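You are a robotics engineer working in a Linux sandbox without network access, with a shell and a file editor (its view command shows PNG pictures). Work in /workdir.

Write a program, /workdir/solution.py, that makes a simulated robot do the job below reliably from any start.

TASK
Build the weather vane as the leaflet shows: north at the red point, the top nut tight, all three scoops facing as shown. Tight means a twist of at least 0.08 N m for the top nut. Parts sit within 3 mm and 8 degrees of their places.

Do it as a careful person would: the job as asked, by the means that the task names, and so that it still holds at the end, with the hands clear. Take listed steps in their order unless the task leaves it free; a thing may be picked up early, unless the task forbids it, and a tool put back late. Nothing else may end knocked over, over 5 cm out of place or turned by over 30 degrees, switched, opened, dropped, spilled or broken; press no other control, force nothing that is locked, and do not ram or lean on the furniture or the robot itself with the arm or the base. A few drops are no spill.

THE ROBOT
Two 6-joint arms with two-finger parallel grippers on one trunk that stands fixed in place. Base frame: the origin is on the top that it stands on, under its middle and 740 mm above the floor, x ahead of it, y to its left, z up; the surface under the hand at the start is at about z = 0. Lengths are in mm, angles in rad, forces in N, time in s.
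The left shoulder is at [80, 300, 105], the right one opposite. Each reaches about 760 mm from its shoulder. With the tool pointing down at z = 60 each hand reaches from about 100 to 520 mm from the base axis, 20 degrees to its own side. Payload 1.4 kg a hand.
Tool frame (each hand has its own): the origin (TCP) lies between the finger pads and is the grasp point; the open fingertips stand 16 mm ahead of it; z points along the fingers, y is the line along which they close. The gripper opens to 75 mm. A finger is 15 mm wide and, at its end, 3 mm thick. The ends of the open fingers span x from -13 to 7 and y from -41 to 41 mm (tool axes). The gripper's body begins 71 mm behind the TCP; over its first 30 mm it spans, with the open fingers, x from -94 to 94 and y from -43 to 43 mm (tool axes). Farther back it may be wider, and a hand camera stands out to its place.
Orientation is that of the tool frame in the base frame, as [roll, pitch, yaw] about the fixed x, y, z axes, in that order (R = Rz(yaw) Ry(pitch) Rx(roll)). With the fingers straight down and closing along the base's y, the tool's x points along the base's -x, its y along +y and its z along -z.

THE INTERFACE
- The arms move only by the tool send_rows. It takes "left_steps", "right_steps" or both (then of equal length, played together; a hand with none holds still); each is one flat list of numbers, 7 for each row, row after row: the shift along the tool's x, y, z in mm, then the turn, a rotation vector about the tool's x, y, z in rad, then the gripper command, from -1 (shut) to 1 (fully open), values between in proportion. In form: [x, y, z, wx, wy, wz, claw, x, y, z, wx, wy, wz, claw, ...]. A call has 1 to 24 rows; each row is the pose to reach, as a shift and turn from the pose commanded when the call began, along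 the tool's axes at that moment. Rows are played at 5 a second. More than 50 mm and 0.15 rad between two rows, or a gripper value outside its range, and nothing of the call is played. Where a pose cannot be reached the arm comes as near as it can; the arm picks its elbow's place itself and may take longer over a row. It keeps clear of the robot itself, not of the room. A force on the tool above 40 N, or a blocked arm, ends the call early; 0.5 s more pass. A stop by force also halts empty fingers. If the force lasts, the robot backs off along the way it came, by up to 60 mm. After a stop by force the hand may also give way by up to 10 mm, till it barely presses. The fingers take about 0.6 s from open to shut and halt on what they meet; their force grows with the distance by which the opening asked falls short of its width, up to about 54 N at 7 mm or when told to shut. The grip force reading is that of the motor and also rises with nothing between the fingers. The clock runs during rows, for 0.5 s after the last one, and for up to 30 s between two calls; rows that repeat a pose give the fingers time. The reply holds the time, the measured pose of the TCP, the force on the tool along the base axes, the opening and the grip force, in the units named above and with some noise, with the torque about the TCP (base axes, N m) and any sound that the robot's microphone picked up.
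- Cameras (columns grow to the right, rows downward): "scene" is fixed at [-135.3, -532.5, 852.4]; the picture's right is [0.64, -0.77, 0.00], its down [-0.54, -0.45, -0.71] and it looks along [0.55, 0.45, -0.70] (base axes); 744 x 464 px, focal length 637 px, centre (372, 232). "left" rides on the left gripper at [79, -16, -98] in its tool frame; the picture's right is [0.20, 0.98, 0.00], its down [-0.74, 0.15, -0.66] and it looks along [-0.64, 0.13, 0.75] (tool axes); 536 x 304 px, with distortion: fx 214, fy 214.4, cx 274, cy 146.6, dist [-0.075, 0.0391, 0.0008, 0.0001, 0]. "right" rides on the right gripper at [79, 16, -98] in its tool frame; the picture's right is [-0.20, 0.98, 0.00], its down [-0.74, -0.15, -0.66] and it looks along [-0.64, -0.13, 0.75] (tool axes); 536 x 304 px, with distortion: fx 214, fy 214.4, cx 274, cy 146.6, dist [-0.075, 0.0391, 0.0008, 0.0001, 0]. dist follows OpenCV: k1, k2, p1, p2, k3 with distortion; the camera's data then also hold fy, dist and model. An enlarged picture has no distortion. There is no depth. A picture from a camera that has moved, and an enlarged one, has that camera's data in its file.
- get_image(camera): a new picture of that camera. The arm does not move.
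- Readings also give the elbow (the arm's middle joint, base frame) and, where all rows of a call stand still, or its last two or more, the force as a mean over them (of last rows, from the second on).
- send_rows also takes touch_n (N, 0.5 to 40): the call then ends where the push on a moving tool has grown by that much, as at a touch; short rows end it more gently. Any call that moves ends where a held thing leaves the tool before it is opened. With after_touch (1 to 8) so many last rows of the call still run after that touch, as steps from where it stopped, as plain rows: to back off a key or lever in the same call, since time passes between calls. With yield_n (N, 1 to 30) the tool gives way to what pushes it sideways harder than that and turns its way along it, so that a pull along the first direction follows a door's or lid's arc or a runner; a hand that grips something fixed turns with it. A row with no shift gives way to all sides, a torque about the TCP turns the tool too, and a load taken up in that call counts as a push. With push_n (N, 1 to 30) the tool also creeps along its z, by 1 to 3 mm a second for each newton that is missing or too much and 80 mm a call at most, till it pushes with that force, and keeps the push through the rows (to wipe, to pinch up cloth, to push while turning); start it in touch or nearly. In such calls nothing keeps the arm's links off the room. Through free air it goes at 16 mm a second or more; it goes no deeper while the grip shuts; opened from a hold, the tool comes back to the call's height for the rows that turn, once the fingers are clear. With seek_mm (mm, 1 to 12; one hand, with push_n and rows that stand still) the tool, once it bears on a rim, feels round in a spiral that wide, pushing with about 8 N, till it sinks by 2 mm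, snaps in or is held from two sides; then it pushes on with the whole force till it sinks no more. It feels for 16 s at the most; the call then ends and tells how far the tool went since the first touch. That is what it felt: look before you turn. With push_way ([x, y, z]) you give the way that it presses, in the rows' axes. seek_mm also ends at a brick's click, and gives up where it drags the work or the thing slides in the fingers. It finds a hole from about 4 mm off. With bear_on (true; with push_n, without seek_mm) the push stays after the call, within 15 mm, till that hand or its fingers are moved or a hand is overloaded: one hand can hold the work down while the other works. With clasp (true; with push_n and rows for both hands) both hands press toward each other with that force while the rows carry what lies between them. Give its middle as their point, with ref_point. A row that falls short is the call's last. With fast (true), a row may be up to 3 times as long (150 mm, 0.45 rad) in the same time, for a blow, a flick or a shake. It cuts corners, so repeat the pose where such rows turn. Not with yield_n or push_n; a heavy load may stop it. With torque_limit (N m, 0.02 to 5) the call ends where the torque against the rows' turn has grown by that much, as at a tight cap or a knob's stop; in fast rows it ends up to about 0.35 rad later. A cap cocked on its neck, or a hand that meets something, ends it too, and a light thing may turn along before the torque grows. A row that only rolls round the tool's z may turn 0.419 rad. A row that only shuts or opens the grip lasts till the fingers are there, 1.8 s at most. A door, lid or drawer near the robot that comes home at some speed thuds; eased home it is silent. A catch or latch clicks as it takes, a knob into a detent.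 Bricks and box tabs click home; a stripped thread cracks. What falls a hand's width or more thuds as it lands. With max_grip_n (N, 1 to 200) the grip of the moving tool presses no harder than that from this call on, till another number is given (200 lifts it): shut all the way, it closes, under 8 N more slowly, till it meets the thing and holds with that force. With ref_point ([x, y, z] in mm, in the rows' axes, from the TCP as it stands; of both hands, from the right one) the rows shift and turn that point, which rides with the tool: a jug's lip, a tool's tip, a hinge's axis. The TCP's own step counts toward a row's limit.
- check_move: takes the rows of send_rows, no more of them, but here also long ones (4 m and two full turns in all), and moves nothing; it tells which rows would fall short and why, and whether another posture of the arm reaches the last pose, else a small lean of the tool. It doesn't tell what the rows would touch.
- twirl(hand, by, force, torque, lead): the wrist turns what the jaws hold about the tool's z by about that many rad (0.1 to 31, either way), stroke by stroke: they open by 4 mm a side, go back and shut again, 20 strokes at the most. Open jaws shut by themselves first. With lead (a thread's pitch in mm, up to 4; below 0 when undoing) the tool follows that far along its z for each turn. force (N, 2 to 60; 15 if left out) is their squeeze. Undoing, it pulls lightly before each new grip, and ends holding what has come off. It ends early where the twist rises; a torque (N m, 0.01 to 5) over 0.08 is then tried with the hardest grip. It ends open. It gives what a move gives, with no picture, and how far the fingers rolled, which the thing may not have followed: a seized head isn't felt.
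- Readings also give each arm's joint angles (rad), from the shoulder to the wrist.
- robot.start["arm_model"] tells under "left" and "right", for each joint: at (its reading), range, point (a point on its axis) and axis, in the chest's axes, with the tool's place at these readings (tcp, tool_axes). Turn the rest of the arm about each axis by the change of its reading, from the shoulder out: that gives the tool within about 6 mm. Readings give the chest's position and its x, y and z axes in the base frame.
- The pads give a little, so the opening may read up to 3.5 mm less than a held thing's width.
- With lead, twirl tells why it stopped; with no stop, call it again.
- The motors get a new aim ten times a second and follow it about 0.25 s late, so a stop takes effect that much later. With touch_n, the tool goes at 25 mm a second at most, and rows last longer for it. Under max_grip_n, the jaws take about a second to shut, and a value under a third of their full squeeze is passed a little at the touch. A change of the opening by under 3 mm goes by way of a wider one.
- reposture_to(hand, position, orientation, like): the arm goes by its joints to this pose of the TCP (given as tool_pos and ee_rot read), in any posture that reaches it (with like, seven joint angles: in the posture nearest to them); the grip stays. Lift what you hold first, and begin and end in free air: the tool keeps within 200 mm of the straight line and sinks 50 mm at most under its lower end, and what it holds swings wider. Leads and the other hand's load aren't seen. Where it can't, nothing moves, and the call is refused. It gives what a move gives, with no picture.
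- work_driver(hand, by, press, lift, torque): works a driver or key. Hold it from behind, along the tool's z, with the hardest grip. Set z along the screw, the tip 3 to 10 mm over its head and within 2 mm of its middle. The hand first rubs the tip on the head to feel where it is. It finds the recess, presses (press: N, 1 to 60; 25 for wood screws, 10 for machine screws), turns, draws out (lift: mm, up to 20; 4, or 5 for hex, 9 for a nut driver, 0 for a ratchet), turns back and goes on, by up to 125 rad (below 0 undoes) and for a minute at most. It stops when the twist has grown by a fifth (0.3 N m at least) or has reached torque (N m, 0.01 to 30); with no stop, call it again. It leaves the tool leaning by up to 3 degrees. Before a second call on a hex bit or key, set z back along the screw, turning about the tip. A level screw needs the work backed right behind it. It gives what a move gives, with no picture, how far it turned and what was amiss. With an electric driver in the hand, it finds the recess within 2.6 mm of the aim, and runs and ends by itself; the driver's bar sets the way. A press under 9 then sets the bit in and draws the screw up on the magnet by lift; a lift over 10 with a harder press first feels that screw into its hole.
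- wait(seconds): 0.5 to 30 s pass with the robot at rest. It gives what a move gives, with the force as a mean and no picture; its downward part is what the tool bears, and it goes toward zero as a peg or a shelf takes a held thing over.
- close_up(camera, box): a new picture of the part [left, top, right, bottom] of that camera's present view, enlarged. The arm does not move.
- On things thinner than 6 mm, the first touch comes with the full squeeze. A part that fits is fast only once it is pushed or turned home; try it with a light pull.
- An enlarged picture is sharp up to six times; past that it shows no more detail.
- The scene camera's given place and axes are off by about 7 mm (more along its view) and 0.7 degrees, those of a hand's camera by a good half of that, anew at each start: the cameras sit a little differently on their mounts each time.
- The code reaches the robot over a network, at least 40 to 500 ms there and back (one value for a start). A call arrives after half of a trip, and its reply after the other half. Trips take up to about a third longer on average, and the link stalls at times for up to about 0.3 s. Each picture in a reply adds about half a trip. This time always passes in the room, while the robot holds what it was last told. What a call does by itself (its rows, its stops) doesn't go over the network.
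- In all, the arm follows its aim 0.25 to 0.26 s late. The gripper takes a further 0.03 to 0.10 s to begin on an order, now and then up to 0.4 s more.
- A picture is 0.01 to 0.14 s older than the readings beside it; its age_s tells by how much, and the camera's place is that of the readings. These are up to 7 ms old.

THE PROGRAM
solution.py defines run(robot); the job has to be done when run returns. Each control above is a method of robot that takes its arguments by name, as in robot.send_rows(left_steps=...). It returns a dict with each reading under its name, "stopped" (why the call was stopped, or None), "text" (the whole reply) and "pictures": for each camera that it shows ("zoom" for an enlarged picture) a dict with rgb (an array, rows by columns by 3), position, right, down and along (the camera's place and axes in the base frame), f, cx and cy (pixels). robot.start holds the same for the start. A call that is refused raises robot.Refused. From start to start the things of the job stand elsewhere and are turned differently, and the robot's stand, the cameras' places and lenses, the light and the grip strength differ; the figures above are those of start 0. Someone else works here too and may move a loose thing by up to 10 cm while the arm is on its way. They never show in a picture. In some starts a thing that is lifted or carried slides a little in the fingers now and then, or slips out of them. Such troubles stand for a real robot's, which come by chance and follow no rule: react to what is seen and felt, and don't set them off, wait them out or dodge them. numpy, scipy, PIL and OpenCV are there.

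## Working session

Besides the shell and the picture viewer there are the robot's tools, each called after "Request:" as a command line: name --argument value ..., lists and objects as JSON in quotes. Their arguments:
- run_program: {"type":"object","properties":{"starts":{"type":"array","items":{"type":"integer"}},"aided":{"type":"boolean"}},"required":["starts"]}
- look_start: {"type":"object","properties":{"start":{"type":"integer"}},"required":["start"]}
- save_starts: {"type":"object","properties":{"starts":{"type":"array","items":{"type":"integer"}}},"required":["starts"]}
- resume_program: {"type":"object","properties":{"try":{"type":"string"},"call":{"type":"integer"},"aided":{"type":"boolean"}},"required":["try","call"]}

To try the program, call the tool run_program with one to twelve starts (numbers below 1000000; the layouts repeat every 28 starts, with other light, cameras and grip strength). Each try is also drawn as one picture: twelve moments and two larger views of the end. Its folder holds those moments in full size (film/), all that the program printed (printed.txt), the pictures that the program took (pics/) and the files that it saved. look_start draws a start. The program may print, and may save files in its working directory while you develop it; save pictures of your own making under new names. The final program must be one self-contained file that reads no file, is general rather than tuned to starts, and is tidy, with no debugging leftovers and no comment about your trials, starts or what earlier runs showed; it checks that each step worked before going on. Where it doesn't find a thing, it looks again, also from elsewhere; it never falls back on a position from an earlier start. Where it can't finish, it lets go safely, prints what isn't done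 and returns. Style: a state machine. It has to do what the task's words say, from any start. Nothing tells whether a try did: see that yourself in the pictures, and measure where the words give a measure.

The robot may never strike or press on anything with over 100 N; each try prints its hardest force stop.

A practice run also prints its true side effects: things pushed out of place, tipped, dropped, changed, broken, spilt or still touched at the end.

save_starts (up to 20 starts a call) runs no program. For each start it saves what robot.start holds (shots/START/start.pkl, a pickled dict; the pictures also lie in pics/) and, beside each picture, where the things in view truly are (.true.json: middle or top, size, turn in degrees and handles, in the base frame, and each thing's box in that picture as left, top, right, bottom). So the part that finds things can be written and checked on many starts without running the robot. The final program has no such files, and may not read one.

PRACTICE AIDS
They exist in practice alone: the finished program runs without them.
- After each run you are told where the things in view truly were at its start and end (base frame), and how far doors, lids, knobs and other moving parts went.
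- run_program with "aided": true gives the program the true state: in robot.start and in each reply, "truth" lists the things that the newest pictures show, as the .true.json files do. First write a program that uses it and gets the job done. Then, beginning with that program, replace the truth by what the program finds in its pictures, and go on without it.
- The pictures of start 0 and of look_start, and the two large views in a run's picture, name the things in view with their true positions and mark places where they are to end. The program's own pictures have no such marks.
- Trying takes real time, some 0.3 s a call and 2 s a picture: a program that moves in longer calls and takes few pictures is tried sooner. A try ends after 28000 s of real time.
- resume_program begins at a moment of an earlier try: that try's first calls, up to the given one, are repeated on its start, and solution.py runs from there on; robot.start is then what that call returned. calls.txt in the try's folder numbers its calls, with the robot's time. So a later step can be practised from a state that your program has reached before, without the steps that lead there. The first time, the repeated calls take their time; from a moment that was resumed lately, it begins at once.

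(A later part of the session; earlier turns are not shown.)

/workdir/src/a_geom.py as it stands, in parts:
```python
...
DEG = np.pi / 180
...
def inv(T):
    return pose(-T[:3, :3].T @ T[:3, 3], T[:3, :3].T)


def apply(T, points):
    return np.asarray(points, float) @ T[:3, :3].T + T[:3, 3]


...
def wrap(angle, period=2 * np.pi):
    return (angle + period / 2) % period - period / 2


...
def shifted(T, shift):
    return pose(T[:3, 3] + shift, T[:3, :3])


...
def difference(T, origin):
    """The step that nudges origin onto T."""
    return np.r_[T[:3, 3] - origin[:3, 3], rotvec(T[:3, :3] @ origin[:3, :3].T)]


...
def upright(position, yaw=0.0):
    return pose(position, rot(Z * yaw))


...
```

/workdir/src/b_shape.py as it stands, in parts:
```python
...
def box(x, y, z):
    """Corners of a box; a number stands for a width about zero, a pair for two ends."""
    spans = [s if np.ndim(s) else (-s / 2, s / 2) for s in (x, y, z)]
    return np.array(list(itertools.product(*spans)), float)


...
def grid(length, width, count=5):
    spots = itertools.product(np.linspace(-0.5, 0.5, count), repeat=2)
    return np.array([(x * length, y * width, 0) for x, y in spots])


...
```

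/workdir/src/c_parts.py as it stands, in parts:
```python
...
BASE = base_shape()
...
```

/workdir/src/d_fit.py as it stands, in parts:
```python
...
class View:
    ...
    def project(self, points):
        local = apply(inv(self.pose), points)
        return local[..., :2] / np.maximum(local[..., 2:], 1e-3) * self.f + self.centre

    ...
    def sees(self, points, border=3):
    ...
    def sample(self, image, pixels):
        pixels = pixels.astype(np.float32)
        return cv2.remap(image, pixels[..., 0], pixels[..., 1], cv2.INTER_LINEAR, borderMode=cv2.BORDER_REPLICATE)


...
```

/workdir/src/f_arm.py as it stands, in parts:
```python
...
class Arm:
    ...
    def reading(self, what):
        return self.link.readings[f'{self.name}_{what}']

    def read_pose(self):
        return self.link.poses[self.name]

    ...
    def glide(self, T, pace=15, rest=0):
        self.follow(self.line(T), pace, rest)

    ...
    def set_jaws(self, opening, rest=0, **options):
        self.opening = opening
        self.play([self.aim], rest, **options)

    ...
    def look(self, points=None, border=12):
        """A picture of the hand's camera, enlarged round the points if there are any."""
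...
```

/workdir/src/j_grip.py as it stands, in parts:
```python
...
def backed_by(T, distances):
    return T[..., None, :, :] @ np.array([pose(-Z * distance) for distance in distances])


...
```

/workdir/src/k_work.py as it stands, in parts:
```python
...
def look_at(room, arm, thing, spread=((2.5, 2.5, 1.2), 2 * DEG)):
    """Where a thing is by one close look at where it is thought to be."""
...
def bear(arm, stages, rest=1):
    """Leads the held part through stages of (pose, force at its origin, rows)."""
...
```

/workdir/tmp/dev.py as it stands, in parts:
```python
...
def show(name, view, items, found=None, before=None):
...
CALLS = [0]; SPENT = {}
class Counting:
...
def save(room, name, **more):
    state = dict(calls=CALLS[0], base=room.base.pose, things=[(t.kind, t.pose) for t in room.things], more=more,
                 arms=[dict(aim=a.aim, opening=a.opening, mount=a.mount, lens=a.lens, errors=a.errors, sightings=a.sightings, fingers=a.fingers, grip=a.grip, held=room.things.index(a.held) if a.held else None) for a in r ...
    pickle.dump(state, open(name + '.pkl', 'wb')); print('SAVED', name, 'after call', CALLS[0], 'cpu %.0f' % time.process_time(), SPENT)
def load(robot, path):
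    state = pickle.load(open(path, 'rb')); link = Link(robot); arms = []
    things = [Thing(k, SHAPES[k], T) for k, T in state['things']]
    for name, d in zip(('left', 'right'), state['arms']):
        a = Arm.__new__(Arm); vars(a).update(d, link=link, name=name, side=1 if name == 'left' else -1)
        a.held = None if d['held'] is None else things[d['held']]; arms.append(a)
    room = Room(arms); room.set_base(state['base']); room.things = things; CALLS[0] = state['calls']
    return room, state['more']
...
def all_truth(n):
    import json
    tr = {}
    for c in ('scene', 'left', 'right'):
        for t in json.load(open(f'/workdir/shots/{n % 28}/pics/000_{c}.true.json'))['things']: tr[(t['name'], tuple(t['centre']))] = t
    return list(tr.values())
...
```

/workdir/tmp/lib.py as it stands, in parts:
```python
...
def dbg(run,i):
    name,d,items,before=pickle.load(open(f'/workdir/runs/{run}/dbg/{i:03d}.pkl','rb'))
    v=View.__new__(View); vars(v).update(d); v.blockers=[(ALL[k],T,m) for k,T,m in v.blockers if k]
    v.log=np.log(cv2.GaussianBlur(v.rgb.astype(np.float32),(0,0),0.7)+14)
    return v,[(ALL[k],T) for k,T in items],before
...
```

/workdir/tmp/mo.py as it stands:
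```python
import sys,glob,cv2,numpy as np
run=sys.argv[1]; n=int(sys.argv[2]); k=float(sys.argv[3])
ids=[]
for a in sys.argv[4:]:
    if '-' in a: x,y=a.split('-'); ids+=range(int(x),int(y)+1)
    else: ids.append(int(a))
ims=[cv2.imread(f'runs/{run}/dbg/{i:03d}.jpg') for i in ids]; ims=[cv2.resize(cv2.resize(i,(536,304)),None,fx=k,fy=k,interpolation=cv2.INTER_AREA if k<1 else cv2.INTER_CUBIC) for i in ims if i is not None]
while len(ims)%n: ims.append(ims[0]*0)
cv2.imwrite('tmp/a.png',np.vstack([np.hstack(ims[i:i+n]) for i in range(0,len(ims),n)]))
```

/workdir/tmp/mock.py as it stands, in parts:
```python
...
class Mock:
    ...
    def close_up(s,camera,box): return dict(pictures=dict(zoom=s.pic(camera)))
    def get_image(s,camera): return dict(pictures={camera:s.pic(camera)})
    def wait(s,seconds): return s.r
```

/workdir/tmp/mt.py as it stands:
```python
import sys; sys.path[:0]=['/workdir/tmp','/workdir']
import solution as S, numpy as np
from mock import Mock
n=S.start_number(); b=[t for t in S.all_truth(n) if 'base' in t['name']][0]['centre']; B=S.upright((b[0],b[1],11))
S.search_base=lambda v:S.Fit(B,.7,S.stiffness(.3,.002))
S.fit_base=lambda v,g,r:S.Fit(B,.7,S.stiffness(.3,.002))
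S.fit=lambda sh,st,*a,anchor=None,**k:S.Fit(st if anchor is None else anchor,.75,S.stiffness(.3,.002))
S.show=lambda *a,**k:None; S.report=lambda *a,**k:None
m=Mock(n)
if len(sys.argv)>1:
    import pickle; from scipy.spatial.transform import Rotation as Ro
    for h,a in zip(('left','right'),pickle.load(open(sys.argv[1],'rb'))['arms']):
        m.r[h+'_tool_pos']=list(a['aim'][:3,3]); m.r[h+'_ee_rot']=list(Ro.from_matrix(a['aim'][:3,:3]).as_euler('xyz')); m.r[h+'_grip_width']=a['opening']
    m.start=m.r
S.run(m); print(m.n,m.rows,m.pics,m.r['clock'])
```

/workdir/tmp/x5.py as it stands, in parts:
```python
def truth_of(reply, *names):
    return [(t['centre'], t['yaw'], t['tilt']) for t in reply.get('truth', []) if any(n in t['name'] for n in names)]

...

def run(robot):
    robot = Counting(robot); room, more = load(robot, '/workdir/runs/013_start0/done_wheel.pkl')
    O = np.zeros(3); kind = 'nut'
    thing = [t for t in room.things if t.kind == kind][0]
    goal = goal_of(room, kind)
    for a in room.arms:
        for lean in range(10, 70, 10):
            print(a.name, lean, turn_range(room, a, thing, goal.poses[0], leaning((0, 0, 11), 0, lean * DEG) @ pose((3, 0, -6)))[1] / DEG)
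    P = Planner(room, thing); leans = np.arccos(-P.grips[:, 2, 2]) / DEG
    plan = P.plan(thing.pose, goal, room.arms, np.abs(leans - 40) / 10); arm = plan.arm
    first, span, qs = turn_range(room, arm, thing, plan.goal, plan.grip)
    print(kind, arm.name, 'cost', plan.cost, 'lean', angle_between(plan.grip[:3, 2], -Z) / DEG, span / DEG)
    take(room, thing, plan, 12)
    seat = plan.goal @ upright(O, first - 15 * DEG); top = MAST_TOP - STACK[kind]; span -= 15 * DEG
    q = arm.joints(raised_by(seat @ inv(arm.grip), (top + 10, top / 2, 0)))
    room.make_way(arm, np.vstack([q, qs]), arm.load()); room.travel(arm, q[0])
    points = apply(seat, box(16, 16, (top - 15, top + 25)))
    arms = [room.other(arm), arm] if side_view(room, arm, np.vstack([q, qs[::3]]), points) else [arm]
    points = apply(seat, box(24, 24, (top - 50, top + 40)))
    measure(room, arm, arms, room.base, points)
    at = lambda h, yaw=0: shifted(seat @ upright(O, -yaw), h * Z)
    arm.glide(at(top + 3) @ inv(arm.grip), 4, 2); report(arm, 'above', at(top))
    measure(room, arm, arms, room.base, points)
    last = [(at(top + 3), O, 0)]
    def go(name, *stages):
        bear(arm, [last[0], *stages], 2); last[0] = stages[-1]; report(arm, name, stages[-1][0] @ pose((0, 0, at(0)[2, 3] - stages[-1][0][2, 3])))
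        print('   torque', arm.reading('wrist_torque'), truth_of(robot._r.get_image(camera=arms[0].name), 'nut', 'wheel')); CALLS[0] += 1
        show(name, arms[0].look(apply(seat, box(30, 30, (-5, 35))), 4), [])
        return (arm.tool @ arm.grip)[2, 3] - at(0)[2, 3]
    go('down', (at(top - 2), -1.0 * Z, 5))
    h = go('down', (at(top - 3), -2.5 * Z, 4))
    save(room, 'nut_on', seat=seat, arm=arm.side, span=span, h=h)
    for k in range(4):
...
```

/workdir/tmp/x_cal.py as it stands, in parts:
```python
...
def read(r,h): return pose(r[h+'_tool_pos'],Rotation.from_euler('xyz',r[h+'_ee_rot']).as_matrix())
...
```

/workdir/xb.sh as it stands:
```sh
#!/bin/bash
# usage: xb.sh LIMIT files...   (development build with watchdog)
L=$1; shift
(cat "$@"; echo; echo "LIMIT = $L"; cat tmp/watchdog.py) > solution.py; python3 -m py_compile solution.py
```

Request:
resume_program --try "013_start0" --call 154 --aided true

```text
start 0: the program ran to its end; ended at 357 s after 62 calls; force stops 0; side effects: wind knob is still touched; picture: runs/015_start0/film.png
truly, at the start (base frame, mm): north sign middle [465.0, 250.0, 38.0], turned -90.0 degrees; east sign middle [465.0, 390.0, 38.0], turned -90.0 degrees; south sign middle [465.0, 180.0, 38.0], turned -90.0 degrees; west sign middle [465.0, 320.0, 38.0], turned -90.0 degrees; mast sleeve middle [369.0, 196.0, 44.0], turned -12.0 degrees; wind arrow middle [186.0, 103.0, 34.0], turned 103.0 degrees; three-armed wheel middle [553.0, -355.0, 18.0], turned 7.0 degrees; wind scoop middle [317.0, -227.0, 19.0], turned 78.0 degrees; wind scoop middle [361.0, -262.0, 19.0], turned 117.0 degrees; wind scoop middle [402.0, -390.0, 19.0], turned 91.0 degrees; top nut middle [210.0, -149.0, 22.0], turned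 -34.0 degrees; tennis ball middle [357.0, 515.0, 33.0], turned 96.0 degrees; weather vane leaflet middle [661.0, 218.0, 133.0], turned -88.0 degrees; grey play board middle [360.0, 0.0, 16.0], turned -90.0 degrees; compass base middle [320.0, 0.0, 90.0], turned -90.0 degrees
truly, at the end (base frame, mm): east sign middle [465.0, 390.0, 38.0], turned -90.0 degrees; mast sleeve middle [320.0, 0.0, 61.0], turned -49.0 degrees; wind arrow middle [320.0, 1.0, 116.0], turned 80.0 degrees; three-armed wheel middle [314.0, 14.0, 148.0], turned 110.0 degrees; wind scoop middle [317.0, -227.0, 19.0], turned 78.0 degrees; wind scoop middle [361.0, -262.0, 19.0], turned 117.0 degrees; wind scoop middle [402.0, -390.0, 19.0], turned 91.0 degrees; top nut middle [320.0, 0.0, 175.0], turned -66.0 degrees; compass base middle [320.0, 0.0, 90.0], turned -90.0 degrees; grey play board middle [360.0, 0.0, 16.0], turned -90.0 degrees; weather vane leaflet middle [661.0, 218.0, 133.0], turned -88.0 degrees
4.0, 148.0], 110.0, 0), ([320.0, 0.0, 175.0], 162.0, 0)]
016 turn 
  [190 t321] relax lag [ 1.38  2.39  0.41  0.5  -0.48  0.25] F [-2.84  1.76 -0.07] w 25.3 10.4 [ 1.55  2.56  4.85  0.5  -0.47  0.25]  
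   torque [-0.07, -0.02, 0.04] [([314.0, 14.0, 148.0], 110.0, 0), ([320.0, 0.0, 175.0], 162.0, 0)]
017 relax 
  [193 t326] back lag [ 0.6   1.74  0.18  0.05  0.03 -0.28] F [-0.39  1.51 -1.19] w 38.4 0.1 [ 0.56  1.75  4.68  0.05  0.04 -0.28]  
   torque [-0.02, -0.01, -0.03] [([314.0, 14.0, 148.0], 110.0, 0), ([320.0, 0.0, 175.0], 162.0, 0)]
018 back 
  [196 t329] shut lag [ 0.6  -0.76  1.28 -0.44  0.03 -0.07] F [-0.73  2.14 -1.  ] w 25.0 13.2 [ 0.56 -0.92  5.76 -0.43  0.03 -0.07]  
  [197 t333] turn lag [ 1.38 -0.68  8.01 -1.16 -1.09  0.13] F [-4.36  2.8   0.1 ] w 25.0 13.4 [ 1.54  2.55  4.76  0.44 -0.45  0.25]  
   torque [-0.02, -0.04, 0.06] [([314.0, 14.0, 148.0], 110.0, 0), ([320.0, 0.0, 175.0], 48.0, 0)]
019 turn 
  [200 t335] relax lag [ 1.08  1.99  0.41  0.42 -0.38  0.22] F [-2.26  2.48  0.06] w 25.0 13.5 [ 1.21  2.13  5.16  0.42 -0.37  0.22]  
   torque [-0.02, -0.05, 0.0] [([314.0, 14.0, 148.0], 110.0, 0), ([320.0, 0.0, 175.0], 48.0, 0)]
020 relax 
  [203 t340] back lag [ 0.59  1.83  0.98 -0.1  -0.2  -0.03] F [-1.01  4.16 -3.28] w 38.1 0.0 [ 0.64  1.81  5.81 -0.1  -0.2  -0.03]  
   torque [-0.01, 0.02, -0.01] [([314.0, 14.0, 148.0], 110.0, 0), ([320.0, 0.0, 175.0], 48.0, 0)]
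021 back 
  [206 t343] shut lag [ 1.19 -0.77  1.28 -0.73 -0.32 -0.02] F [-0.56  1.43 -0.35] w 25.3 11.9 [ 1.28 -1.01  6.11 -0.72 -0.32 -0.03]  
  [207 t347] turn lag [ 1.58 -0.78  8.31 -1.05 -1.41  0.27] F [-3.41  2.54 -0.03] w 25.3 11.8 [ 1.85  2.47  5.33  0.55 -0.77  0.4 ]  
   torque [0.05, 0.0, 0.02] [([314.0, 14.0, 148.0], 110.0, 0), ([320.0, 0.0, 175.0], -66.0, 0)]
022 turn 
  [210 t349] relax lag [ 1.58  2.17  0.45  0.57 -0.73  0.09] F [-0.22 -0.28  0.35] w 25.3 12.0 [ 1.82  2.38  5.73  0.57 -0.72  0.09]  
   torque [0.06, -0.04, 0.01] [([314.0, 14.0, 148.0], 110.0, 0), ([320.0, 0.0, 175.0], -66.0, 0)]
023 relax 
  [213 t355] back lag [ 0.79  1.22  0.72 -0.29  0.09 -0.15] F [-1.56  3.67 -2.46] w 38.4 0.2 [ 0.74  1.12  6.09 -0.29  0.09 -0.15]  
   torque [-0.05, 0.01, -0.06] [([314.0, 14.0, 148.0], 110.0, 0), ([320.0, 0.0, 175.0], -66.0, 0)]
024 back 
  [216 t357] shut lag [ 0.89 -0.28  0.62 -0.39  0.03 -0.15] F [-0.22  1.1   0.02] w 25.3 10.0 [ 0.86 -0.42  5.97 -0.39  0.03 -0.16]  
SAVED nut_turned after call 216 cpu 6 {'send_rows': [28, 120.08], 'close_up': [20, 21.34]}
```

```bash
cd /workdir && cut -c1-200 runs/015_start0/printed.txt | sed -n 13,52p; python3 tmp/mo.py 015_start0 4 0.8 1 2 5 6 9-20
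```

```text
nut left cost 2.9270001806510666 lean 29.99999999999999 130.0
001 look nut 0.66 [-0.87  2.41 -0.16 -1.05 -0.56 -0.65]
  [161 t282] shut lag [-0.09  0.33  1.64  0.05  0.03 -0.08] F [-0.82  1.74 -0.04] w 25.0 10.7   
  [162 t284] lifted lag [-0.2   1.04 -4.15  0.58  0.12  0.03] F [ 0.3  0.8 -1.6] w 25.0 10.4   
002 hand nut 0.80 [-1.35  0.06 -1.05  1.4   0.58 -0.02]
003 anchor 0.52 [-0.6  -0.23  0.42  0.01 -0.04 -0.  ]
004 anchor 0.49 [ 1.82  0.72  0.95  0.12 -0.08  0.03]
005 held 0.51 [-0.7  -0.22 -1.43  0.16  0.29  0.03]
006 held 0.51 [-0.7  -0.22 -1.43  0.16  0.29  0.03]
  [168 t295] above lag [-1.12 -0.11  0.68  0.11  0.36 -0.45] F [ 0.61 -2.33  1.93] w 25.0 11.0 [-1.27 -0.12  3.66  0.11  0.36 -0.45]  
007 anchor 0.53 [-0.61 -0.2   0.45  0.01 -0.04 -0.  ]
008 anchor 0.58 [ 1.34  0.49  1.44  0.1  -0.    0.04]
009 held 0.50 [-0.07  0.15 -0.4  -0.22  0.47  0.02]
010 held 0.50 [-0.07  0.15 -0.4  -0.22  0.47  0.02]
  [171 t298] down lag [ 0.36 -1.16  2.39 -0.75 -0.22 -0.11] F [ 2.07 -2.54  2.67] w 25.0 10.4 [-1.29 -0.32  8.04 -0.2   0.43 -0.2 ]  
   torque [0.05, 0.08, -0.05] [([314.0, 14.0, 148.0], 110.0, 0), ([319.0, 0.0, 179.0], 30.0, 0)]
011 down 
  [174 t300] down lag [ 3.53 -2.85  4.7  -1.23 -1.21  0.11] F [0.46 0.05 1.15] w 25.0 11.0 [-0.37 -0.41  4.4   0.14  0.44 -0.1 ]  
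   torque [0.0, 0.01, -0.01] [([314.0, 14.0, 148.0], 110.0, 0), ([320.0, 0.0, 176.0], 30.0, 0)]
012 down 
SAVED nut_on after call 176 cpu 5 {'send_rows': [12, 40.37], 'close_up': [8, 8.75]}
  [177 t305] turn lag [ 1.58  0.22  7.57 -0.58 -1.35  0.52] F [-0.57  1.33  1.9 ] w 25.0 10.9 [ 1.86  3.63  4.19  1.01 -0.71  0.66]  
   torque [0.09, 0.02, 0.03] [([314.0, 14.0, 148.0], 110.0, 0), ([320.0, 0.0, 176.0], -84.0, 0)]
013 turn 
  [180 t307] relax lag [ 1.68  3.3   0.37  0.82 -0.73  0.31] F [ 2.03 -0.98  2.22] w 25.0 11.1 [ 1.94  3.58  4.52  0.82 -0.73  0.32]  
   torque [0.08, -0.08, 0.04] [([314.0, 14.0, 148.0], 110.0, 0), ([320.0, 0.0, 176.0], -84.0, 0)]
014 relax 
  [183 t312] back lag [ 0.6   1.64  0.04 -0.2   0.32 -0.32] F [-1.32  3.79 -2.57] w 38.1 0.1 [ 0.46  1.57  4.26 -0.2   0.32 -0.32]  
   torque [-0.03, 0.02, 0.0] [([314.0, 14.0, 148.0], 110.0, 0), ([320.0, 0.0, 176.0], -84.0, 0)]
015 back 
  [186 t315] shut lag [ 0.4  -0.66  1.04 -0.29 -0.2  -0.26] F [-0.33  1.47 -0.23] w 25.3 10.7 [ 0.44 -0.77  5.27 -0.29 -0.19 -0.27]  
  [187 t319] turn lag [ 1.68 -0.28  7.97 -1.24 -1.27  0.48] F [-2.86  1.79  0.11] w 25.3 10.6 [ 1.91  2.92  4.46  0.36 -0.62  0.6 ]  
   torque [0.08, -0.01, 0.05] [([314.0, 14.0, 148.0], 110.0, 0), ([320.0, 0.0, 175.0], 162.0, 0)]
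016 turn 
  [190 t321] relax lag [ 1.38  2.39  0.41  0.5  -0.48  0.25] F [-2.84  1.76 -0.07] w 25.3 10.4 [ 1.55  2.56  4.85  0.5  -0.47  0.25]  
   torque [-0.07, -0.02, 0.04] [([314.0, 14.0, 148.0], 110.0, 0), ([320.0, 0.0, 175.0], 162.0, 0)]
017 relax 
  [193 t326] back lag [ 0.6   1.74  0.18  0.05  0.03 -0.28] F [-0.39  1.51 -1.19] w 38.4 0.1 [ 0.56  1.75  4.68  0.05  0.04 -0.28]  
   torque [-0.02, -0.01, -0.03] [([314.0, 14.0, 148.0], 110.0, 0), ([320.0, 0.0, 175.0], 162.0, 0)]
018 back 
```

View /workdir/tmp/a.png

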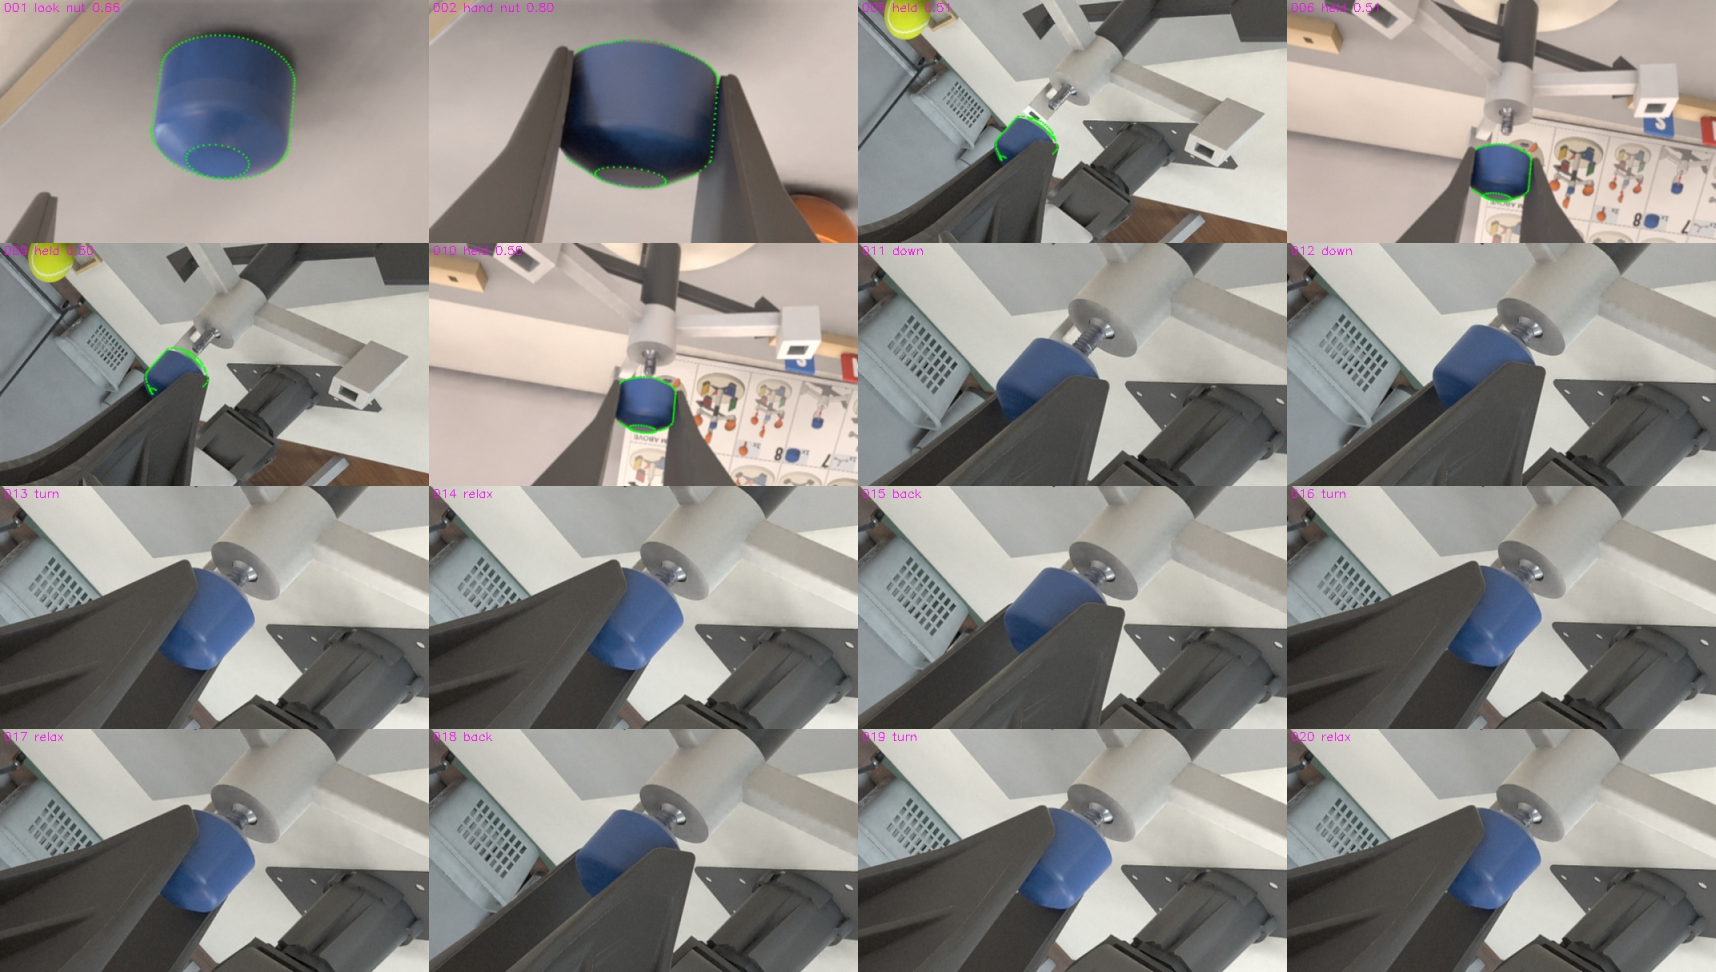

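```bash
cd /workdir && python3 - <<'EOF'
s=open('tmp/x5.py').read()
s=s[:s.index('def run(robot)')]+'''
def run(robot):
    robot = Counting(robot); room, more = load(robot, '/workdir/runs/015_start0/nut_turned.pkl')
    O = np.zeros(3); seat, span, h = more['seat'], more['span'], more['h']; arm, helper = room.arms
    at = lambda h, yaw=0: shifted(seat @ upright(O, -yaw), h * Z)
    h = 4.5; n = int(span / 0.14) + 1; still = 0; old = None
    for k in range(26):
        bear(arm, [(at(h), O, 0), (at(h), -1.0 * Z, 1), (at(h - 0.3, span), -1.0 * Z, n)], 3)
        lag = difference(arm.read_pose(), arm.aim)
        tr = truth_of(robot._r.get_image(camera='right'), 'nut', 'wheel'); CALLS[0] += 1
        print(k, CALLS[0], 'lag %.2f' % (lag[5] / DEG), 'z %.2f' % ((arm.tool @ arm.grip)[2, 3] - at(0)[2, 3]), arm.reading('wrist_torque'), arm.reading('gripper_force'), tr, [l for l in arm.link.readings['text'].split('\\n') if 'sound' in l.lower() or 'heard' in l.lower()])
        if old is not None and abs(wrap((old - tr[-1][1]) * DEG)) < 90 * DEG:
            still += 1; show('tight', helper.look(apply(seat, box(30, 30, (-5, 35))), 4), []); print(arm.link.readings['text'][-300:] if still == 1 else '')
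        old = tr[-1][1]; h = max(h - 0.3, -1)
        bear(arm, [(at(h, span), O, 0), (at(h, span), O, 1)], 0)
        arm.opening = 38
        bear(arm, [(at(h, span), O, 0), (at(h, span), O, 2), (at(h), O, n)], 0)
        if still == 3: break
        arm.set_jaws(0, 1, max_grip_n=12)
    thing = arm.held; arm.held = None; thing.pose = seat
    arm.glide(backed_by(arm.tool, [35])[0])
    for a in room.arms: look_at(room, a, thing)
    save(room, 'done_nut')
'''
open('tmp/x6.py','w').write(s)
EOF
./xb.sh 1200 src/*.py tmp/dev.py tmp/x6.py; cd tmp/m_start0; sed -i 's/def get_image(s,camera): return dict(/def get_image(s,camera): return dict(truth=[dict(name="nut",centre=0,yaw=0,tilt=0)],/' ../mock.py; timeout 300 python3 ../mt.py /workdir/runs/015_start0/nut_turned.pkl | tail -3
```

```text
SAVED done_nut after call 241 cpu 1 {'send_rows': [16, 0.0], 'close_up': [5, 0.0]}
16 158 9 39.599999999999994
```

Request:
resume_program --try "015_start0" --call 216 --aided true

```text
start 0: the program ran to its end; ended at 570 s after 95 calls; force stops 0; side effects: none; picture: runs/016_start0/film.png
truly, at the start (base frame, mm): north sign middle [465.0, 250.0, 38.0], turned -90.0 degrees; east sign middle [465.0, 390.0, 38.0], turned -90.0 degrees; south sign middle [465.0, 180.0, 38.0], turned -90.0 degrees; west sign middle [465.0, 320.0, 38.0], turned -90.0 degrees; mast sleeve middle [369.0, 196.0, 44.0], turned -12.0 degrees; wind arrow middle [186.0, 103.0, 34.0], turned 103.0 degrees; three-armed wheel middle [553.0, -355.0, 18.0], turned 7.0 degrees; wind scoop middle [317.0, -227.0, 19.0], turned 78.0 degrees; wind scoop middle [361.0, -262.0, 19.0], turned 117.0 degrees; wind scoop middle [402.0, -390.0, 19.0], turned 91.0 degrees; top nut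 middle [210.0, -149.0, 22.0], turned -34.0 degrees; tennis ball middle [357.0, 515.0, 33.0], turned 96.0 degrees; weather vane leaflet middle [661.0, 218.0, 133.0], turned -88.0 degrees; grey play board middle [360.0, 0.0, 16.0], turned -90.0 degrees; compass base middle [320.0, 0.0, 90.0], turned -90.0 degrees
truly, at the end (base frame, mm): mast sleeve middle [320.0, 0.0, 61.0], turned -49.0 degrees; wind arrow middle [320.0, 1.0, 116.0], turned 79.0 degrees; three-armed wheel middle [314.0, 14.0, 148.0], turned 110.0 degrees; wind scoop middle [317.0, -227.0, 19.0], turned 78.0 degrees; wind scoop middle [361.0, -262.0, 19.0], turned 117.0 degrees; wind scoop middle [402.0, -390.0, 19.0], turned 91.0 degrees; top nut middle [320.0, 0.0, 170.0], turned 30.0 degrees; compass base middle [320.0, 0.0, 90.0], turned -90.0 degrees; grey play board middle [360.0, 0.0, 16.0], turned -90.0 degrees; weather vane leaflet middle [661.0, 218.0, 133.0], turned -88.0 degrees
.9 [([314.0, 14.0, 148.0], 110.0, 0), ([320.0, 0.0, 174.0], 66.0, 0)] []
2 228 lag 0.67 z 3.97 [0.06, 0.03, 0.02] 9.6 [([314.0, 14.0, 148.0], 110.0, 0), ([320.0, 0.0, 174.0], -49.0, 0)] []
3 233 lag 0.55 z 3.74 [0.07, -0.01, 0.0] 11.4 [([314.0, 14.0, 148.0], 110.0, 0), ([320.0, 0.0, 173.0], -163.0, 0)] []
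4 238 lag 0.67 z 2.92 [0.06, -0.02, 0.04] 9.6 [([314.0, 14.0, 148.0], 110.0, 0), ([320.0, 0.0, 173.0], 82.0, 0)] []
5 243 lag 0.38 z 3.13 [0.0, -0.06, 0.02] 10.7 [([314.0, 14.0, 148.0], 110.0, 0), ([320.0, 0.0, 173.0], -33.0, 0)] []
6 248 lag 0.50 z 1.86 [0.08, 0.04, 0.04] 9.7 [([314.0, 14.0, 148.0], 110.0, 0), ([320.0, 0.0, 173.0], -148.0, 0)] []
7 253 lag 0.41 z 1.76 [0.0, -0.03, 0.04] 10.6 [([314.0, 14.0, 148.0], 110.0, 0), ([320.0, 0.0, 172.0], 97.0, 0)] []
8 258 lag 0.55 z 1.44 [0.04, 0.07, 0.01] 11.4 [([314.0, 14.0, 148.0], 110.0, 0), ([320.0, 0.0, 172.0], -16.0, 0)] []
9 263 lag 0.55 z 1.03 [0.03, 0.0, 0.03] 10.3 [([314.0, 14.0, 148.0], 110.0, 0), ([320.0, 0.0, 172.0], -129.0, 0)] []
10 268 lag 0.30 z 1.66 [0.06, 0.04, 0.09] 11.6 [([314.0, 14.0, 148.0], 110.0, 0), ([320.0, 0.0, 171.0], 117.0, 0)] []
11 273 lag 0.57 z -0.37 [0.0, -0.06, 0.05] 12.5 [([314.0, 14.0, 148.0], 110.0, 0), ([320.0, 0.0, 171.0], 3.0, 0)] []
12 278 lag 0.55 z -0.87 [0.06, 0.01, 0.04] 10.9 [([314.0, 14.0, 148.0], 110.0, 0), ([320.0, 0.0, 171.0], -111.0, 0)] []
13 283 lag 0.26 z -0.38 [0.05, -0.03, 0.05] 9.3 [([314.0, 14.0, 148.0], 110.0, 0), ([320.0, 0.0, 170.0], 134.0, 0)] []
14 288 lag 0.89 z -0.46 [0.01, -0.05, 0.07] 10.3 [([314.0, 14.0, 148.0], 110.0, 0), ([320.0, 0.0, 170.0], 30.0, 0)] []
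15 293 lag 0.67 z -1.58 [0.02, -0.02, 0.06] 10.7 [([314.0, 14.0, 148.0], 110.0, 0), ([320.0, 0.0, 170.0], 30.0, 0)] []
001 tight 
dth: 74.6
right_gripper_force: 0.0
right_joint angles: [0.108, -0.082, 0.0, 1.691, 0.935, 0.34, -1.768]
right_elbow: [59.0, -300.0, 367.9]
left joints allow a turn about the tool's z of: [0.698, -3.491]
chest position: [0.0, 0.1, 105.0]
chest axes: [[1.0, 0.0, 0.0], [0.0, 1.0, 0.0], [0.0, 0.0, 1.0]]
16 299 lag 0.72 z -1.91 [0.02, -0.05, 0.05] 9.5 [([314.0, 14.0, 148.0], 110.0, 0), ([320.0, 0.0, 170.0], 30.0, 0)] []
002 tight 

17 305 lag 0.60 z -2.47 [0.04, 0.01, 0.13] 9.2 [([314.0, 14.0, 148.0], 110.0, 0), ([320.0, 0.0, 170.0], 30.0, 0)] []
003 tight 

004 look nut 0.66 [-0.14 -1.24  1.29 -0.12 -1.34 -0.15]
005 look nut 0.76 [-0.55 -0.05  1.12  1.48  0.87  0.01]
SAVED done_nut after call 311 cpu 2 {'send_rows': [72, 301.6300000000001], 'close_up': [5, 5.17]}
```

```bash
cd /workdir && python3 - <<'EOF'
s=open('tmp/x5.py').read()
s=s[:s.index('def run(robot)')]+'''
def run(robot):
    robot = Counting(robot); room, more = load(robot, '/workdir/runs/016_start0/done_nut.pkl')
    more = pickle.load(open('/workdir/runs/015_start0/nut_turned.pkl', 'rb'))['more']
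    O = np.zeros(3); seat, span = more['seat'], more['span']; arm, helper = room.arms
    at = lambda h, yaw=0: shifted(seat @ upright(O, -yaw), h * Z)
    h = 0.0; arm.opening = 38
    arm.glide(at(h) @ inv(arm.grip), 8, 2)
    for force in (12, 20, 30, 42, 200):
        arm.set_jaws(0, 2, max_grip_n=force)
        print('grip', force, arm.reading('gripper_force'), arm.reading('grip_width'))
        old = 0
        for yaw in (15, 30, 50, 70, 60, 45):
            bear(arm, [(at(h, old * DEG), O, 0), (at(h, yaw * DEG), O, 5)], 3); old = yaw
            lag = difference(arm.read_pose(), arm.aim)
            tr = truth_of(robot._r.get_image(camera='right'), 'nut', 'wheel'); CALLS[0] += 1
            print('  ', yaw, 'lag %.2f' % (lag[5] / DEG), arm.reading('wrist_torque')[2], tr[-1], tr[0][1], arm.link.readings.get('sound', ''), [l for l in arm.link.readings['text'].split('\\n') if not l.startswith(('left', 'right', 'clock', 'chest'))])
            if yaw == 70: break
        arm.opening = 38
        bear(arm, [(at(h, old * DEG), O, 0), (at(h, old * DEG), O, 2), (at(h), O, 10)], 0)
    arm.glide(backed_by(arm.tool, [35])[0])
'''
open('tmp/x7.py','w').write(s)
EOF
./xb.sh 900 src/*.py tmp/dev.py tmp/x7.py; cd tmp/m_start0; timeout 300 python3 ../mt.py /workdir/runs/016_start0/done_nut.pkl | tail -2
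```

```text
   70 lag -0.00 -0.02 (0, 0, 0) 0  ['']
32 247 20 65.40000000000002
```

Request:
resume_program --try "016_start0" --call 311 --aided true

```text
start 0: the program ran to its end; ended at 649 s after 52 calls; force stops 0; side effects: none; picture: runs/017_start0/film.png
truly, at the start (base frame, mm): north sign middle [465.0, 250.0, 38.0], turned -90.0 degrees; east sign middle [465.0, 390.0, 38.0], turned -90.0 degrees; south sign middle [465.0, 180.0, 38.0], turned -90.0 degrees; west sign middle [465.0, 320.0, 38.0], turned -90.0 degrees; mast sleeve middle [369.0, 196.0, 44.0], turned -12.0 degrees; wind arrow middle [186.0, 103.0, 34.0], turned 103.0 degrees; three-armed wheel middle [553.0, -355.0, 18.0], turned 7.0 degrees; wind scoop middle [317.0, -227.0, 19.0], turned 78.0 degrees; wind scoop middle [361.0, -262.0, 19.0], turned 117.0 degrees; wind scoop middle [402.0, -390.0, 19.0], turned 91.0 degrees; top nut middle [210.0, -149.0, 22.0], turned -34.0 degrees; tennis ball middle [357.0, 515.0, 33.0], turned 96.0 degrees; weather vane leaflet middle [661.0, 218.0, 133.0], turned -88.0 degrees; grey play board middle [360.0, 0.0, 16.0], turned -90.0 degrees; compass base middle [320.0, 0.0, 90.0], turned -90.0 degrees
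truly, at the end (base frame, mm): north sign middle [465.0, 250.0, 38.0], turned -90.0 degrees; east sign middle [465.0, 390.0, 38.0], turned -90.0 degrees; south sign middle [465.0, 180.0, 38.0], turned -90.0 degrees; west sign middle [465.0, 320.0, 38.0], turned -90.0 degrees; mast sleeve middle [319.0, 3.0, 61.0], turned -106.0 degrees; wind arrow middle [320.0, 3.0, 116.0], turned 29.0 degrees; three-armed wheel middle [326.0, 16.0, 148.0], turned 62.0 degrees; wind scoop middle [317.0, -227.0, 19.0], turned 78.0 degrees; wind scoop middle [361.0, -262.0, 19.0], turned 117.0 degrees; wind scoop middle [402.0, -390.0, 19.0], turned 91.0 degrees; top nut middle [319.0, 2.0, 170.0], turned -29.0 degrees; compass base middle [319.0, 2.0, 90.0], turned -149.0 degrees; grey play board middle [360.0, 0.0, 16.0], turned -90.0 degrees; weather vane leaflet middle [661.0, 218.0, 133.0], turned -88.0 degrees
grip 12 8.7 25.0
   15 lag 0.70 0.12 ([320.0, 0.0, 170.0], 30.0, 0) 110.0  []
   30 lag 1.01 0.13 ([320.0, 0.0, 170.0], 30.0, 0) 110.0  []
   50 lag 0.86 0.12 ([320.0, 0.0, 170.0], 30.0, 0) 110.0  []
   70 lag 1.01 0.07 ([320.0, 0.0, 170.0], 30.0, 0) 110.0  []
grip 20 16.2 25.0
   15 lag 1.49 0.25 ([320.0, 0.0, 170.0], 30.0, 0) 110.0  []
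   30 lag 1.44 0.19 ([320.0, 0.0, 170.0], 30.0, 0) 110.0  []
   50 lag 1.50 0.29 ([320.0, 0.0, 170.0], 30.0, 0) 110.0  []
   70 lag 1.20 0.23 ([320.0, 0.0, 170.0], 30.0, 0) 110.0  []
grip 30 26.7 25.0
   15 lag 2.14 0.31 ([320.0, 0.0, 170.0], 30.0, 0) 110.0  []
   30 lag 1.83 0.24 ([320.0, 0.0, 170.0], 30.0, 0) 110.0  []
   50 lag 1.68 0.27 ([320.0, 0.0, 170.0], 30.0, 0) 110.0  []
   70 lag 1.76 0.19 ([320.0, 0.0, 170.0], 30.0, 0) 110.0  []
grip 42 37.3 24.6
   15 lag 2.61 0.44 ([320.0, 0.0, 170.0], 29.0, 0) 110.0  []
   30 lag 2.00 0.27 ([320.0, 0.0, 170.0], 29.0, 0) 110.0  []
   50 lag 2.21 0.36 ([320.0, 0.0, 170.0], 29.0, 0) 110.0  []
   70 lag 2.24 0.26 ([320.0, 0.0, 170.0], 29.0, 0) 110.0  []
grip 200 54.4 24.6
   15 lag 3.27 0.61 ([319.0, 1.0, 170.0], 23.0, 0) 106.0  []
   30 lag 3.90 0.66 ([321.0, 4.0, 170.0], 10.0, 0) 96.0  []
   50 lag 3.69 0.58 ([322.0, 4.0, 170.0], -9.0, 0) 81.0  []
   70 lag 2.83 0.51 ([319.0, 2.0, 170.0], -30.0, 0) 62.0  []
```

```bash
cd /workdir
python3 tmp/mo.py 012_start8 5 0.7 1-20
```

```text
(no output)
```

View /workdir/tmp/a.png

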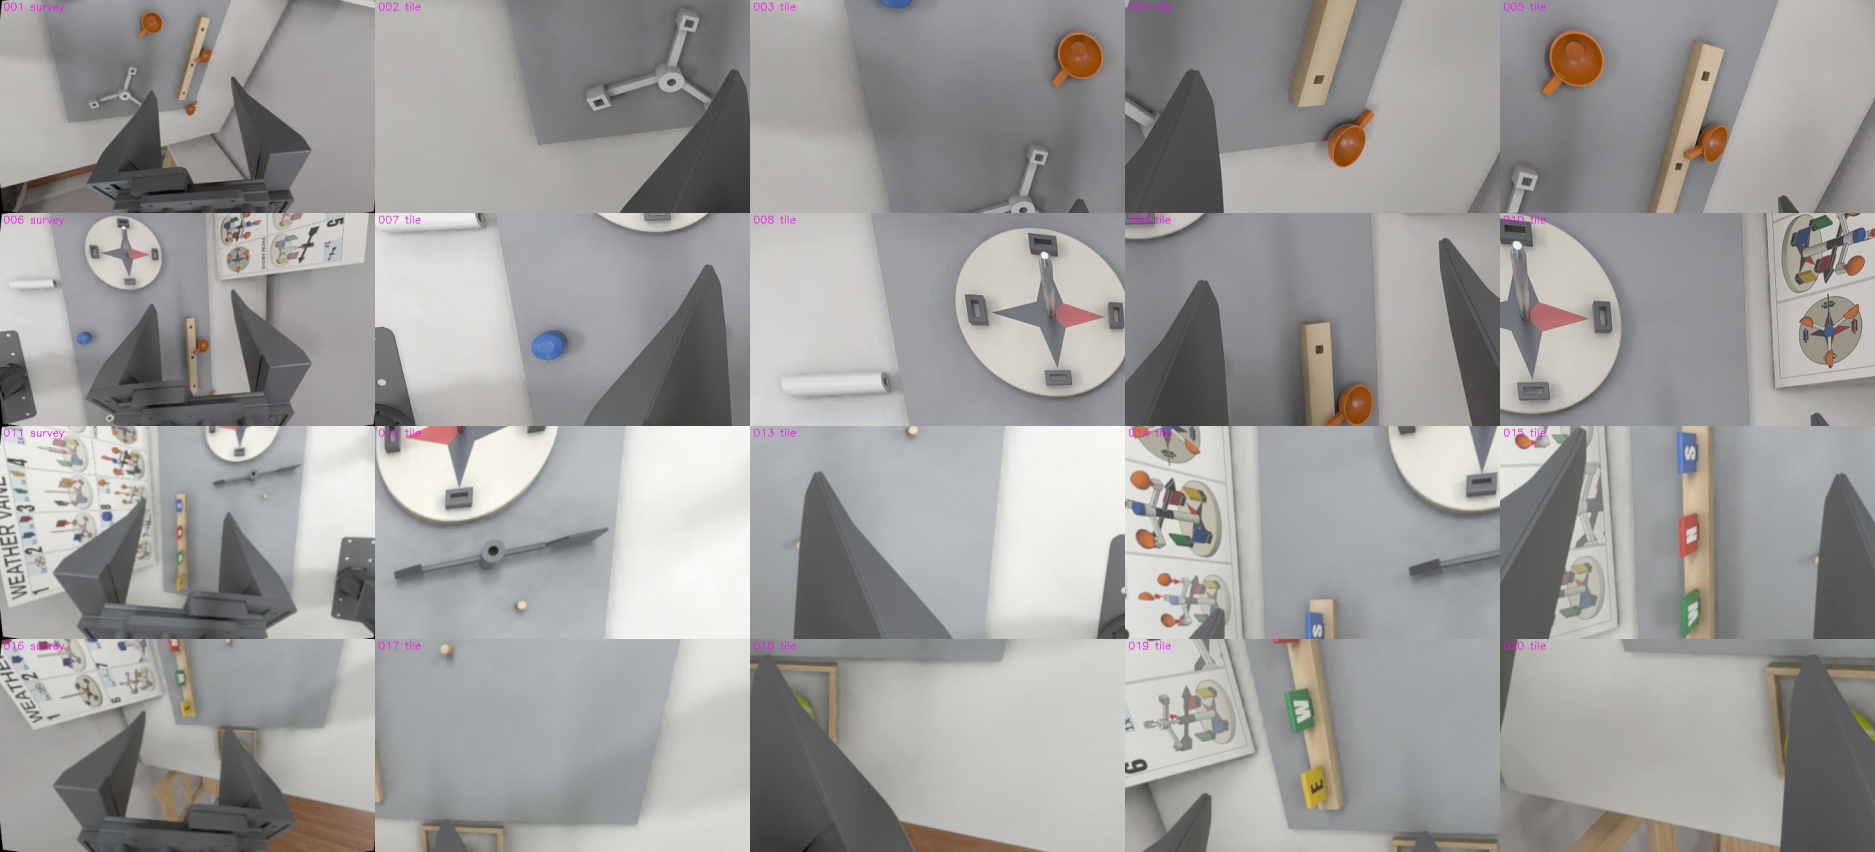

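```bash
cd /workdir && nproc && cat > tmp/t3.py <<'EOF'
exec(open('/workdir/tmp/lib.py').read()); exec(open('/workdir/tmp/dev.py').read())
import collections
out=collections.defaultdict(list)
for n in (0,3,5,13,2,6,7,8,10,17,19,25):
    run=f'012_start{n}'; B=pickle.load(open(f'/workdir/runs/{run}/cal.pkl','rb'))['base']; tr=all_truth(n)
    b=[t for t in tr if 'base' in t['name']][0]['centre']; W=B@inv(upright((b[0],b[1],11)))
    for i in range(1,21):
        v,_,_=dbg(run,i); v.blockers=[]
        if i%5==1: continue
        P=apply(B,grid(300,800,25)+[40,0,0]); P=P[v.sees(P)]
        if len(P)<10: continue
        grey=np.median(v.sample(v.log,v.project(P)[None])[0],0); out['grey'].append(np.r_[grey.mean(),grey[0]-grey[1],grey[2]-grey[1]])
        for t in tr:
            c=apply(W,t['centre'])[None]+([0,0,10] if 'sign' in t['name'] else 0)
            if v.sees(c,20)[0]:
                px=v.project(c)[0]+np.mgrid[-5:6,-5:6].reshape(2,-1).T; col=v.sample(v.log,px[None])[0]-grey
                ch=np.ptp(col,axis=1); col=np.median(col[ch>=np.median(ch)],0)
                out[t['name']].append(np.r_[col.mean(),col[0]-col[1],col[2]-col[1]])
        c=apply(B,[[145,-235,16]])
        if v.sees(c,20)[0]: col=v.sample(v.log,v.project(c)[None])[0][0]-grey; out['wood'].append(np.r_[col.mean(),col[0]-col[1],col[2]-col[1]])
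for k,a in out.items(): a=np.array(a); print(k.ljust(22),len(a),np.percentile(a,10,0),np.median(a,0),np.percentile(a,90,0))
EOF
python3 tmp/t3.py; python3 - <<'EOF'
import json,glob
for n in range(28):
    tr={}
    for c in('scene','left','right'):
        for t in json.load(open(f'/workdir/shots/{n}/pics/000_{c}.true.json'))['things']: tr[(t['name'],tuple(t['centre']))]=t
    b=[t for t in tr.values() if 'base' in t['name']][0]['centre']
    print(n,[(int(t['centre'][0]-b[0]),int(t['centre'][1]-b[1]),int(t['centre'][2]),t['tilt']) for t in tr.values() if 'scoop' in t['name']])
EOF
```

```text
2
grey                   181 [ 4.81 -0.03 -0.07] [ 4.99  0.   -0.03] [5.16 0.07 0.01]
wind scoop             53 [-0.89  0.62 -1.25] [-0.7   0.72 -0.98] [-0.45  0.78 -0.47]
three-armed wheel      18 [-0.18 -0.03 -0.03] [ 0.22  0.01 -0.02] [0.46 0.02 0.  ]
wood                   21 [ 0.16  0.08 -0.21] [ 0.25  0.11 -0.2 ] [ 0.33  0.13 -0.19]
top nut                23 [-0.37 -0.44  0.44] [-0.29 -0.34  0.48] [-0.13 -0.26  0.54]
grey play board        33 [-0.2   0.05 -0.08] [ 0.05  0.32 -0.05] [0.3  0.62 0.  ]
compass base           22 [-0.19  0.03 -0.08] [-0.1   0.04 -0.07] [-0.05  0.07 -0.05]
wind arrow             17 [-1.2  -0.04 -0.02] [-1.   -0.02  0.02] [-0.38  0.03  0.06]
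mast sleeve            21 [-0.29 -0.04 -0.07] [-0.04  0.02 -0.04] [0.45 0.03 0.03]
north sign             25 [-0.48  0.24 -0.09] [-0.32  0.71 -0.06] [ 0.02  0.87 -0.01]
south sign             23 [-0.4  -0.32  0.35] [-0.26 -0.26  0.41] [-0.15 -0.17  0.49]
east sign              23 [-0.48  0.16 -1.13] [-0.36  0.2  -0.98] [-0.11  0.22 -0.9 ]
tennis ball            15 [-0.46 -0.1  -1.81] [-0.32 -0.08 -1.61] [ 0.06 -0.07 -1.37]
west sign              26 [-0.54 -0.53 -0.39] [-0.34 -0.43 -0.31] [-0.02 -0.15 -0.1 ]
0 [(-3, -227, 19, 75), (41, -262, 19, 75), (82, -390, 19, 75)]
1 [(244, -195, 29, 0), (173, -289, 24, 105), (218, -419, 29, 0)]
2 [(236, -281, 29, 0), (176, -286, 20, 76), (174, -418, 19, 75)]
3 [(219, -158, 29, 0), (195, -313, 19, 72), (240, -382, 29, 0)]
4 [(244, -223, 29, 0), (200, -302, 19, 75), (139, -440, 19, 75)]
5 [(193, -232, 19, 75), (218, -303, 29, 0)]
6 [(174, -189, 19, 76), (142, -280, 44, 0), (224, -311, 29, 0)]
7 [(1, -201, 19, 75), (168, -289, 25, 109), (230, -306, 29, 0)]
8 [(21, -205, 19, 75), (171, -255, 25, 109), (200, -438, 19, 73)]
9 [(27, -155, 19, 75), (216, -222, 17, 55), (180, -402, 19, 75)]
10 [(195, -152, 19, 75), (71, -256, 19, 75), (233, -339, 29, 0)]
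11 [(139, -74, 19, 75), (25, -224, 19, 75), (177, -319, 19, 75)]
12 [(245, -68, 9, 76), (236, -260, 29, 0), (168, -340, 25, 111)]
13 [(219, -191, 29, 0), (209, -367, 19, 75), (49, -417, 19, 75)]
14 [(56, -257, 19, 75), (218, -320, 17, 54), (224, -414, 11, 94)]
15 [(226, -194, 29, 0), (166, -241, 25, 111), (154, -434, 19, 75)]
16 [(177, -165, 19, 75), (175, -291, 20, 76)]
17 [(202, -123, 19, 75), (198, -194, 19, 71), (187, -310, 19, 75)]
18 [(218, -186, 17, 54), (91, -262, 19, 75), (92, -449, 17, 54)]
19 [(55, -167, 19, 75), (191, -284, 19, 75), (131, -431, 19, 75)]
20 [(93, -138, 19, 75), (28, -207, 19, 75), (194, -290, 19, 75)]
21 [(116, -241, 19, 75), (211, -266, 17, 54)]
22 [(170, -225, 24, 107), (225, -334, 11, 94), (133, -409, 19, 75)]
23 [(189, -161, 19, 75), (178, -249, 19, 75), (216, -406, 17, 54)]
24 [(122, -81, 19, 75), (171, -282, 24, 107), (181, -339, 19, 75)]
25 [(23, -158, 19, 75), (110, -220, 19, 75), (117, -421, 19, 75)]
26 [(198, -226, 19, 75), (142, -280, 44, 0), (117, -411, 19, 75)]
27 [(237, -177, 8, 75), (177, -272, 19, 75), (239, -335, 29, 0)]
```

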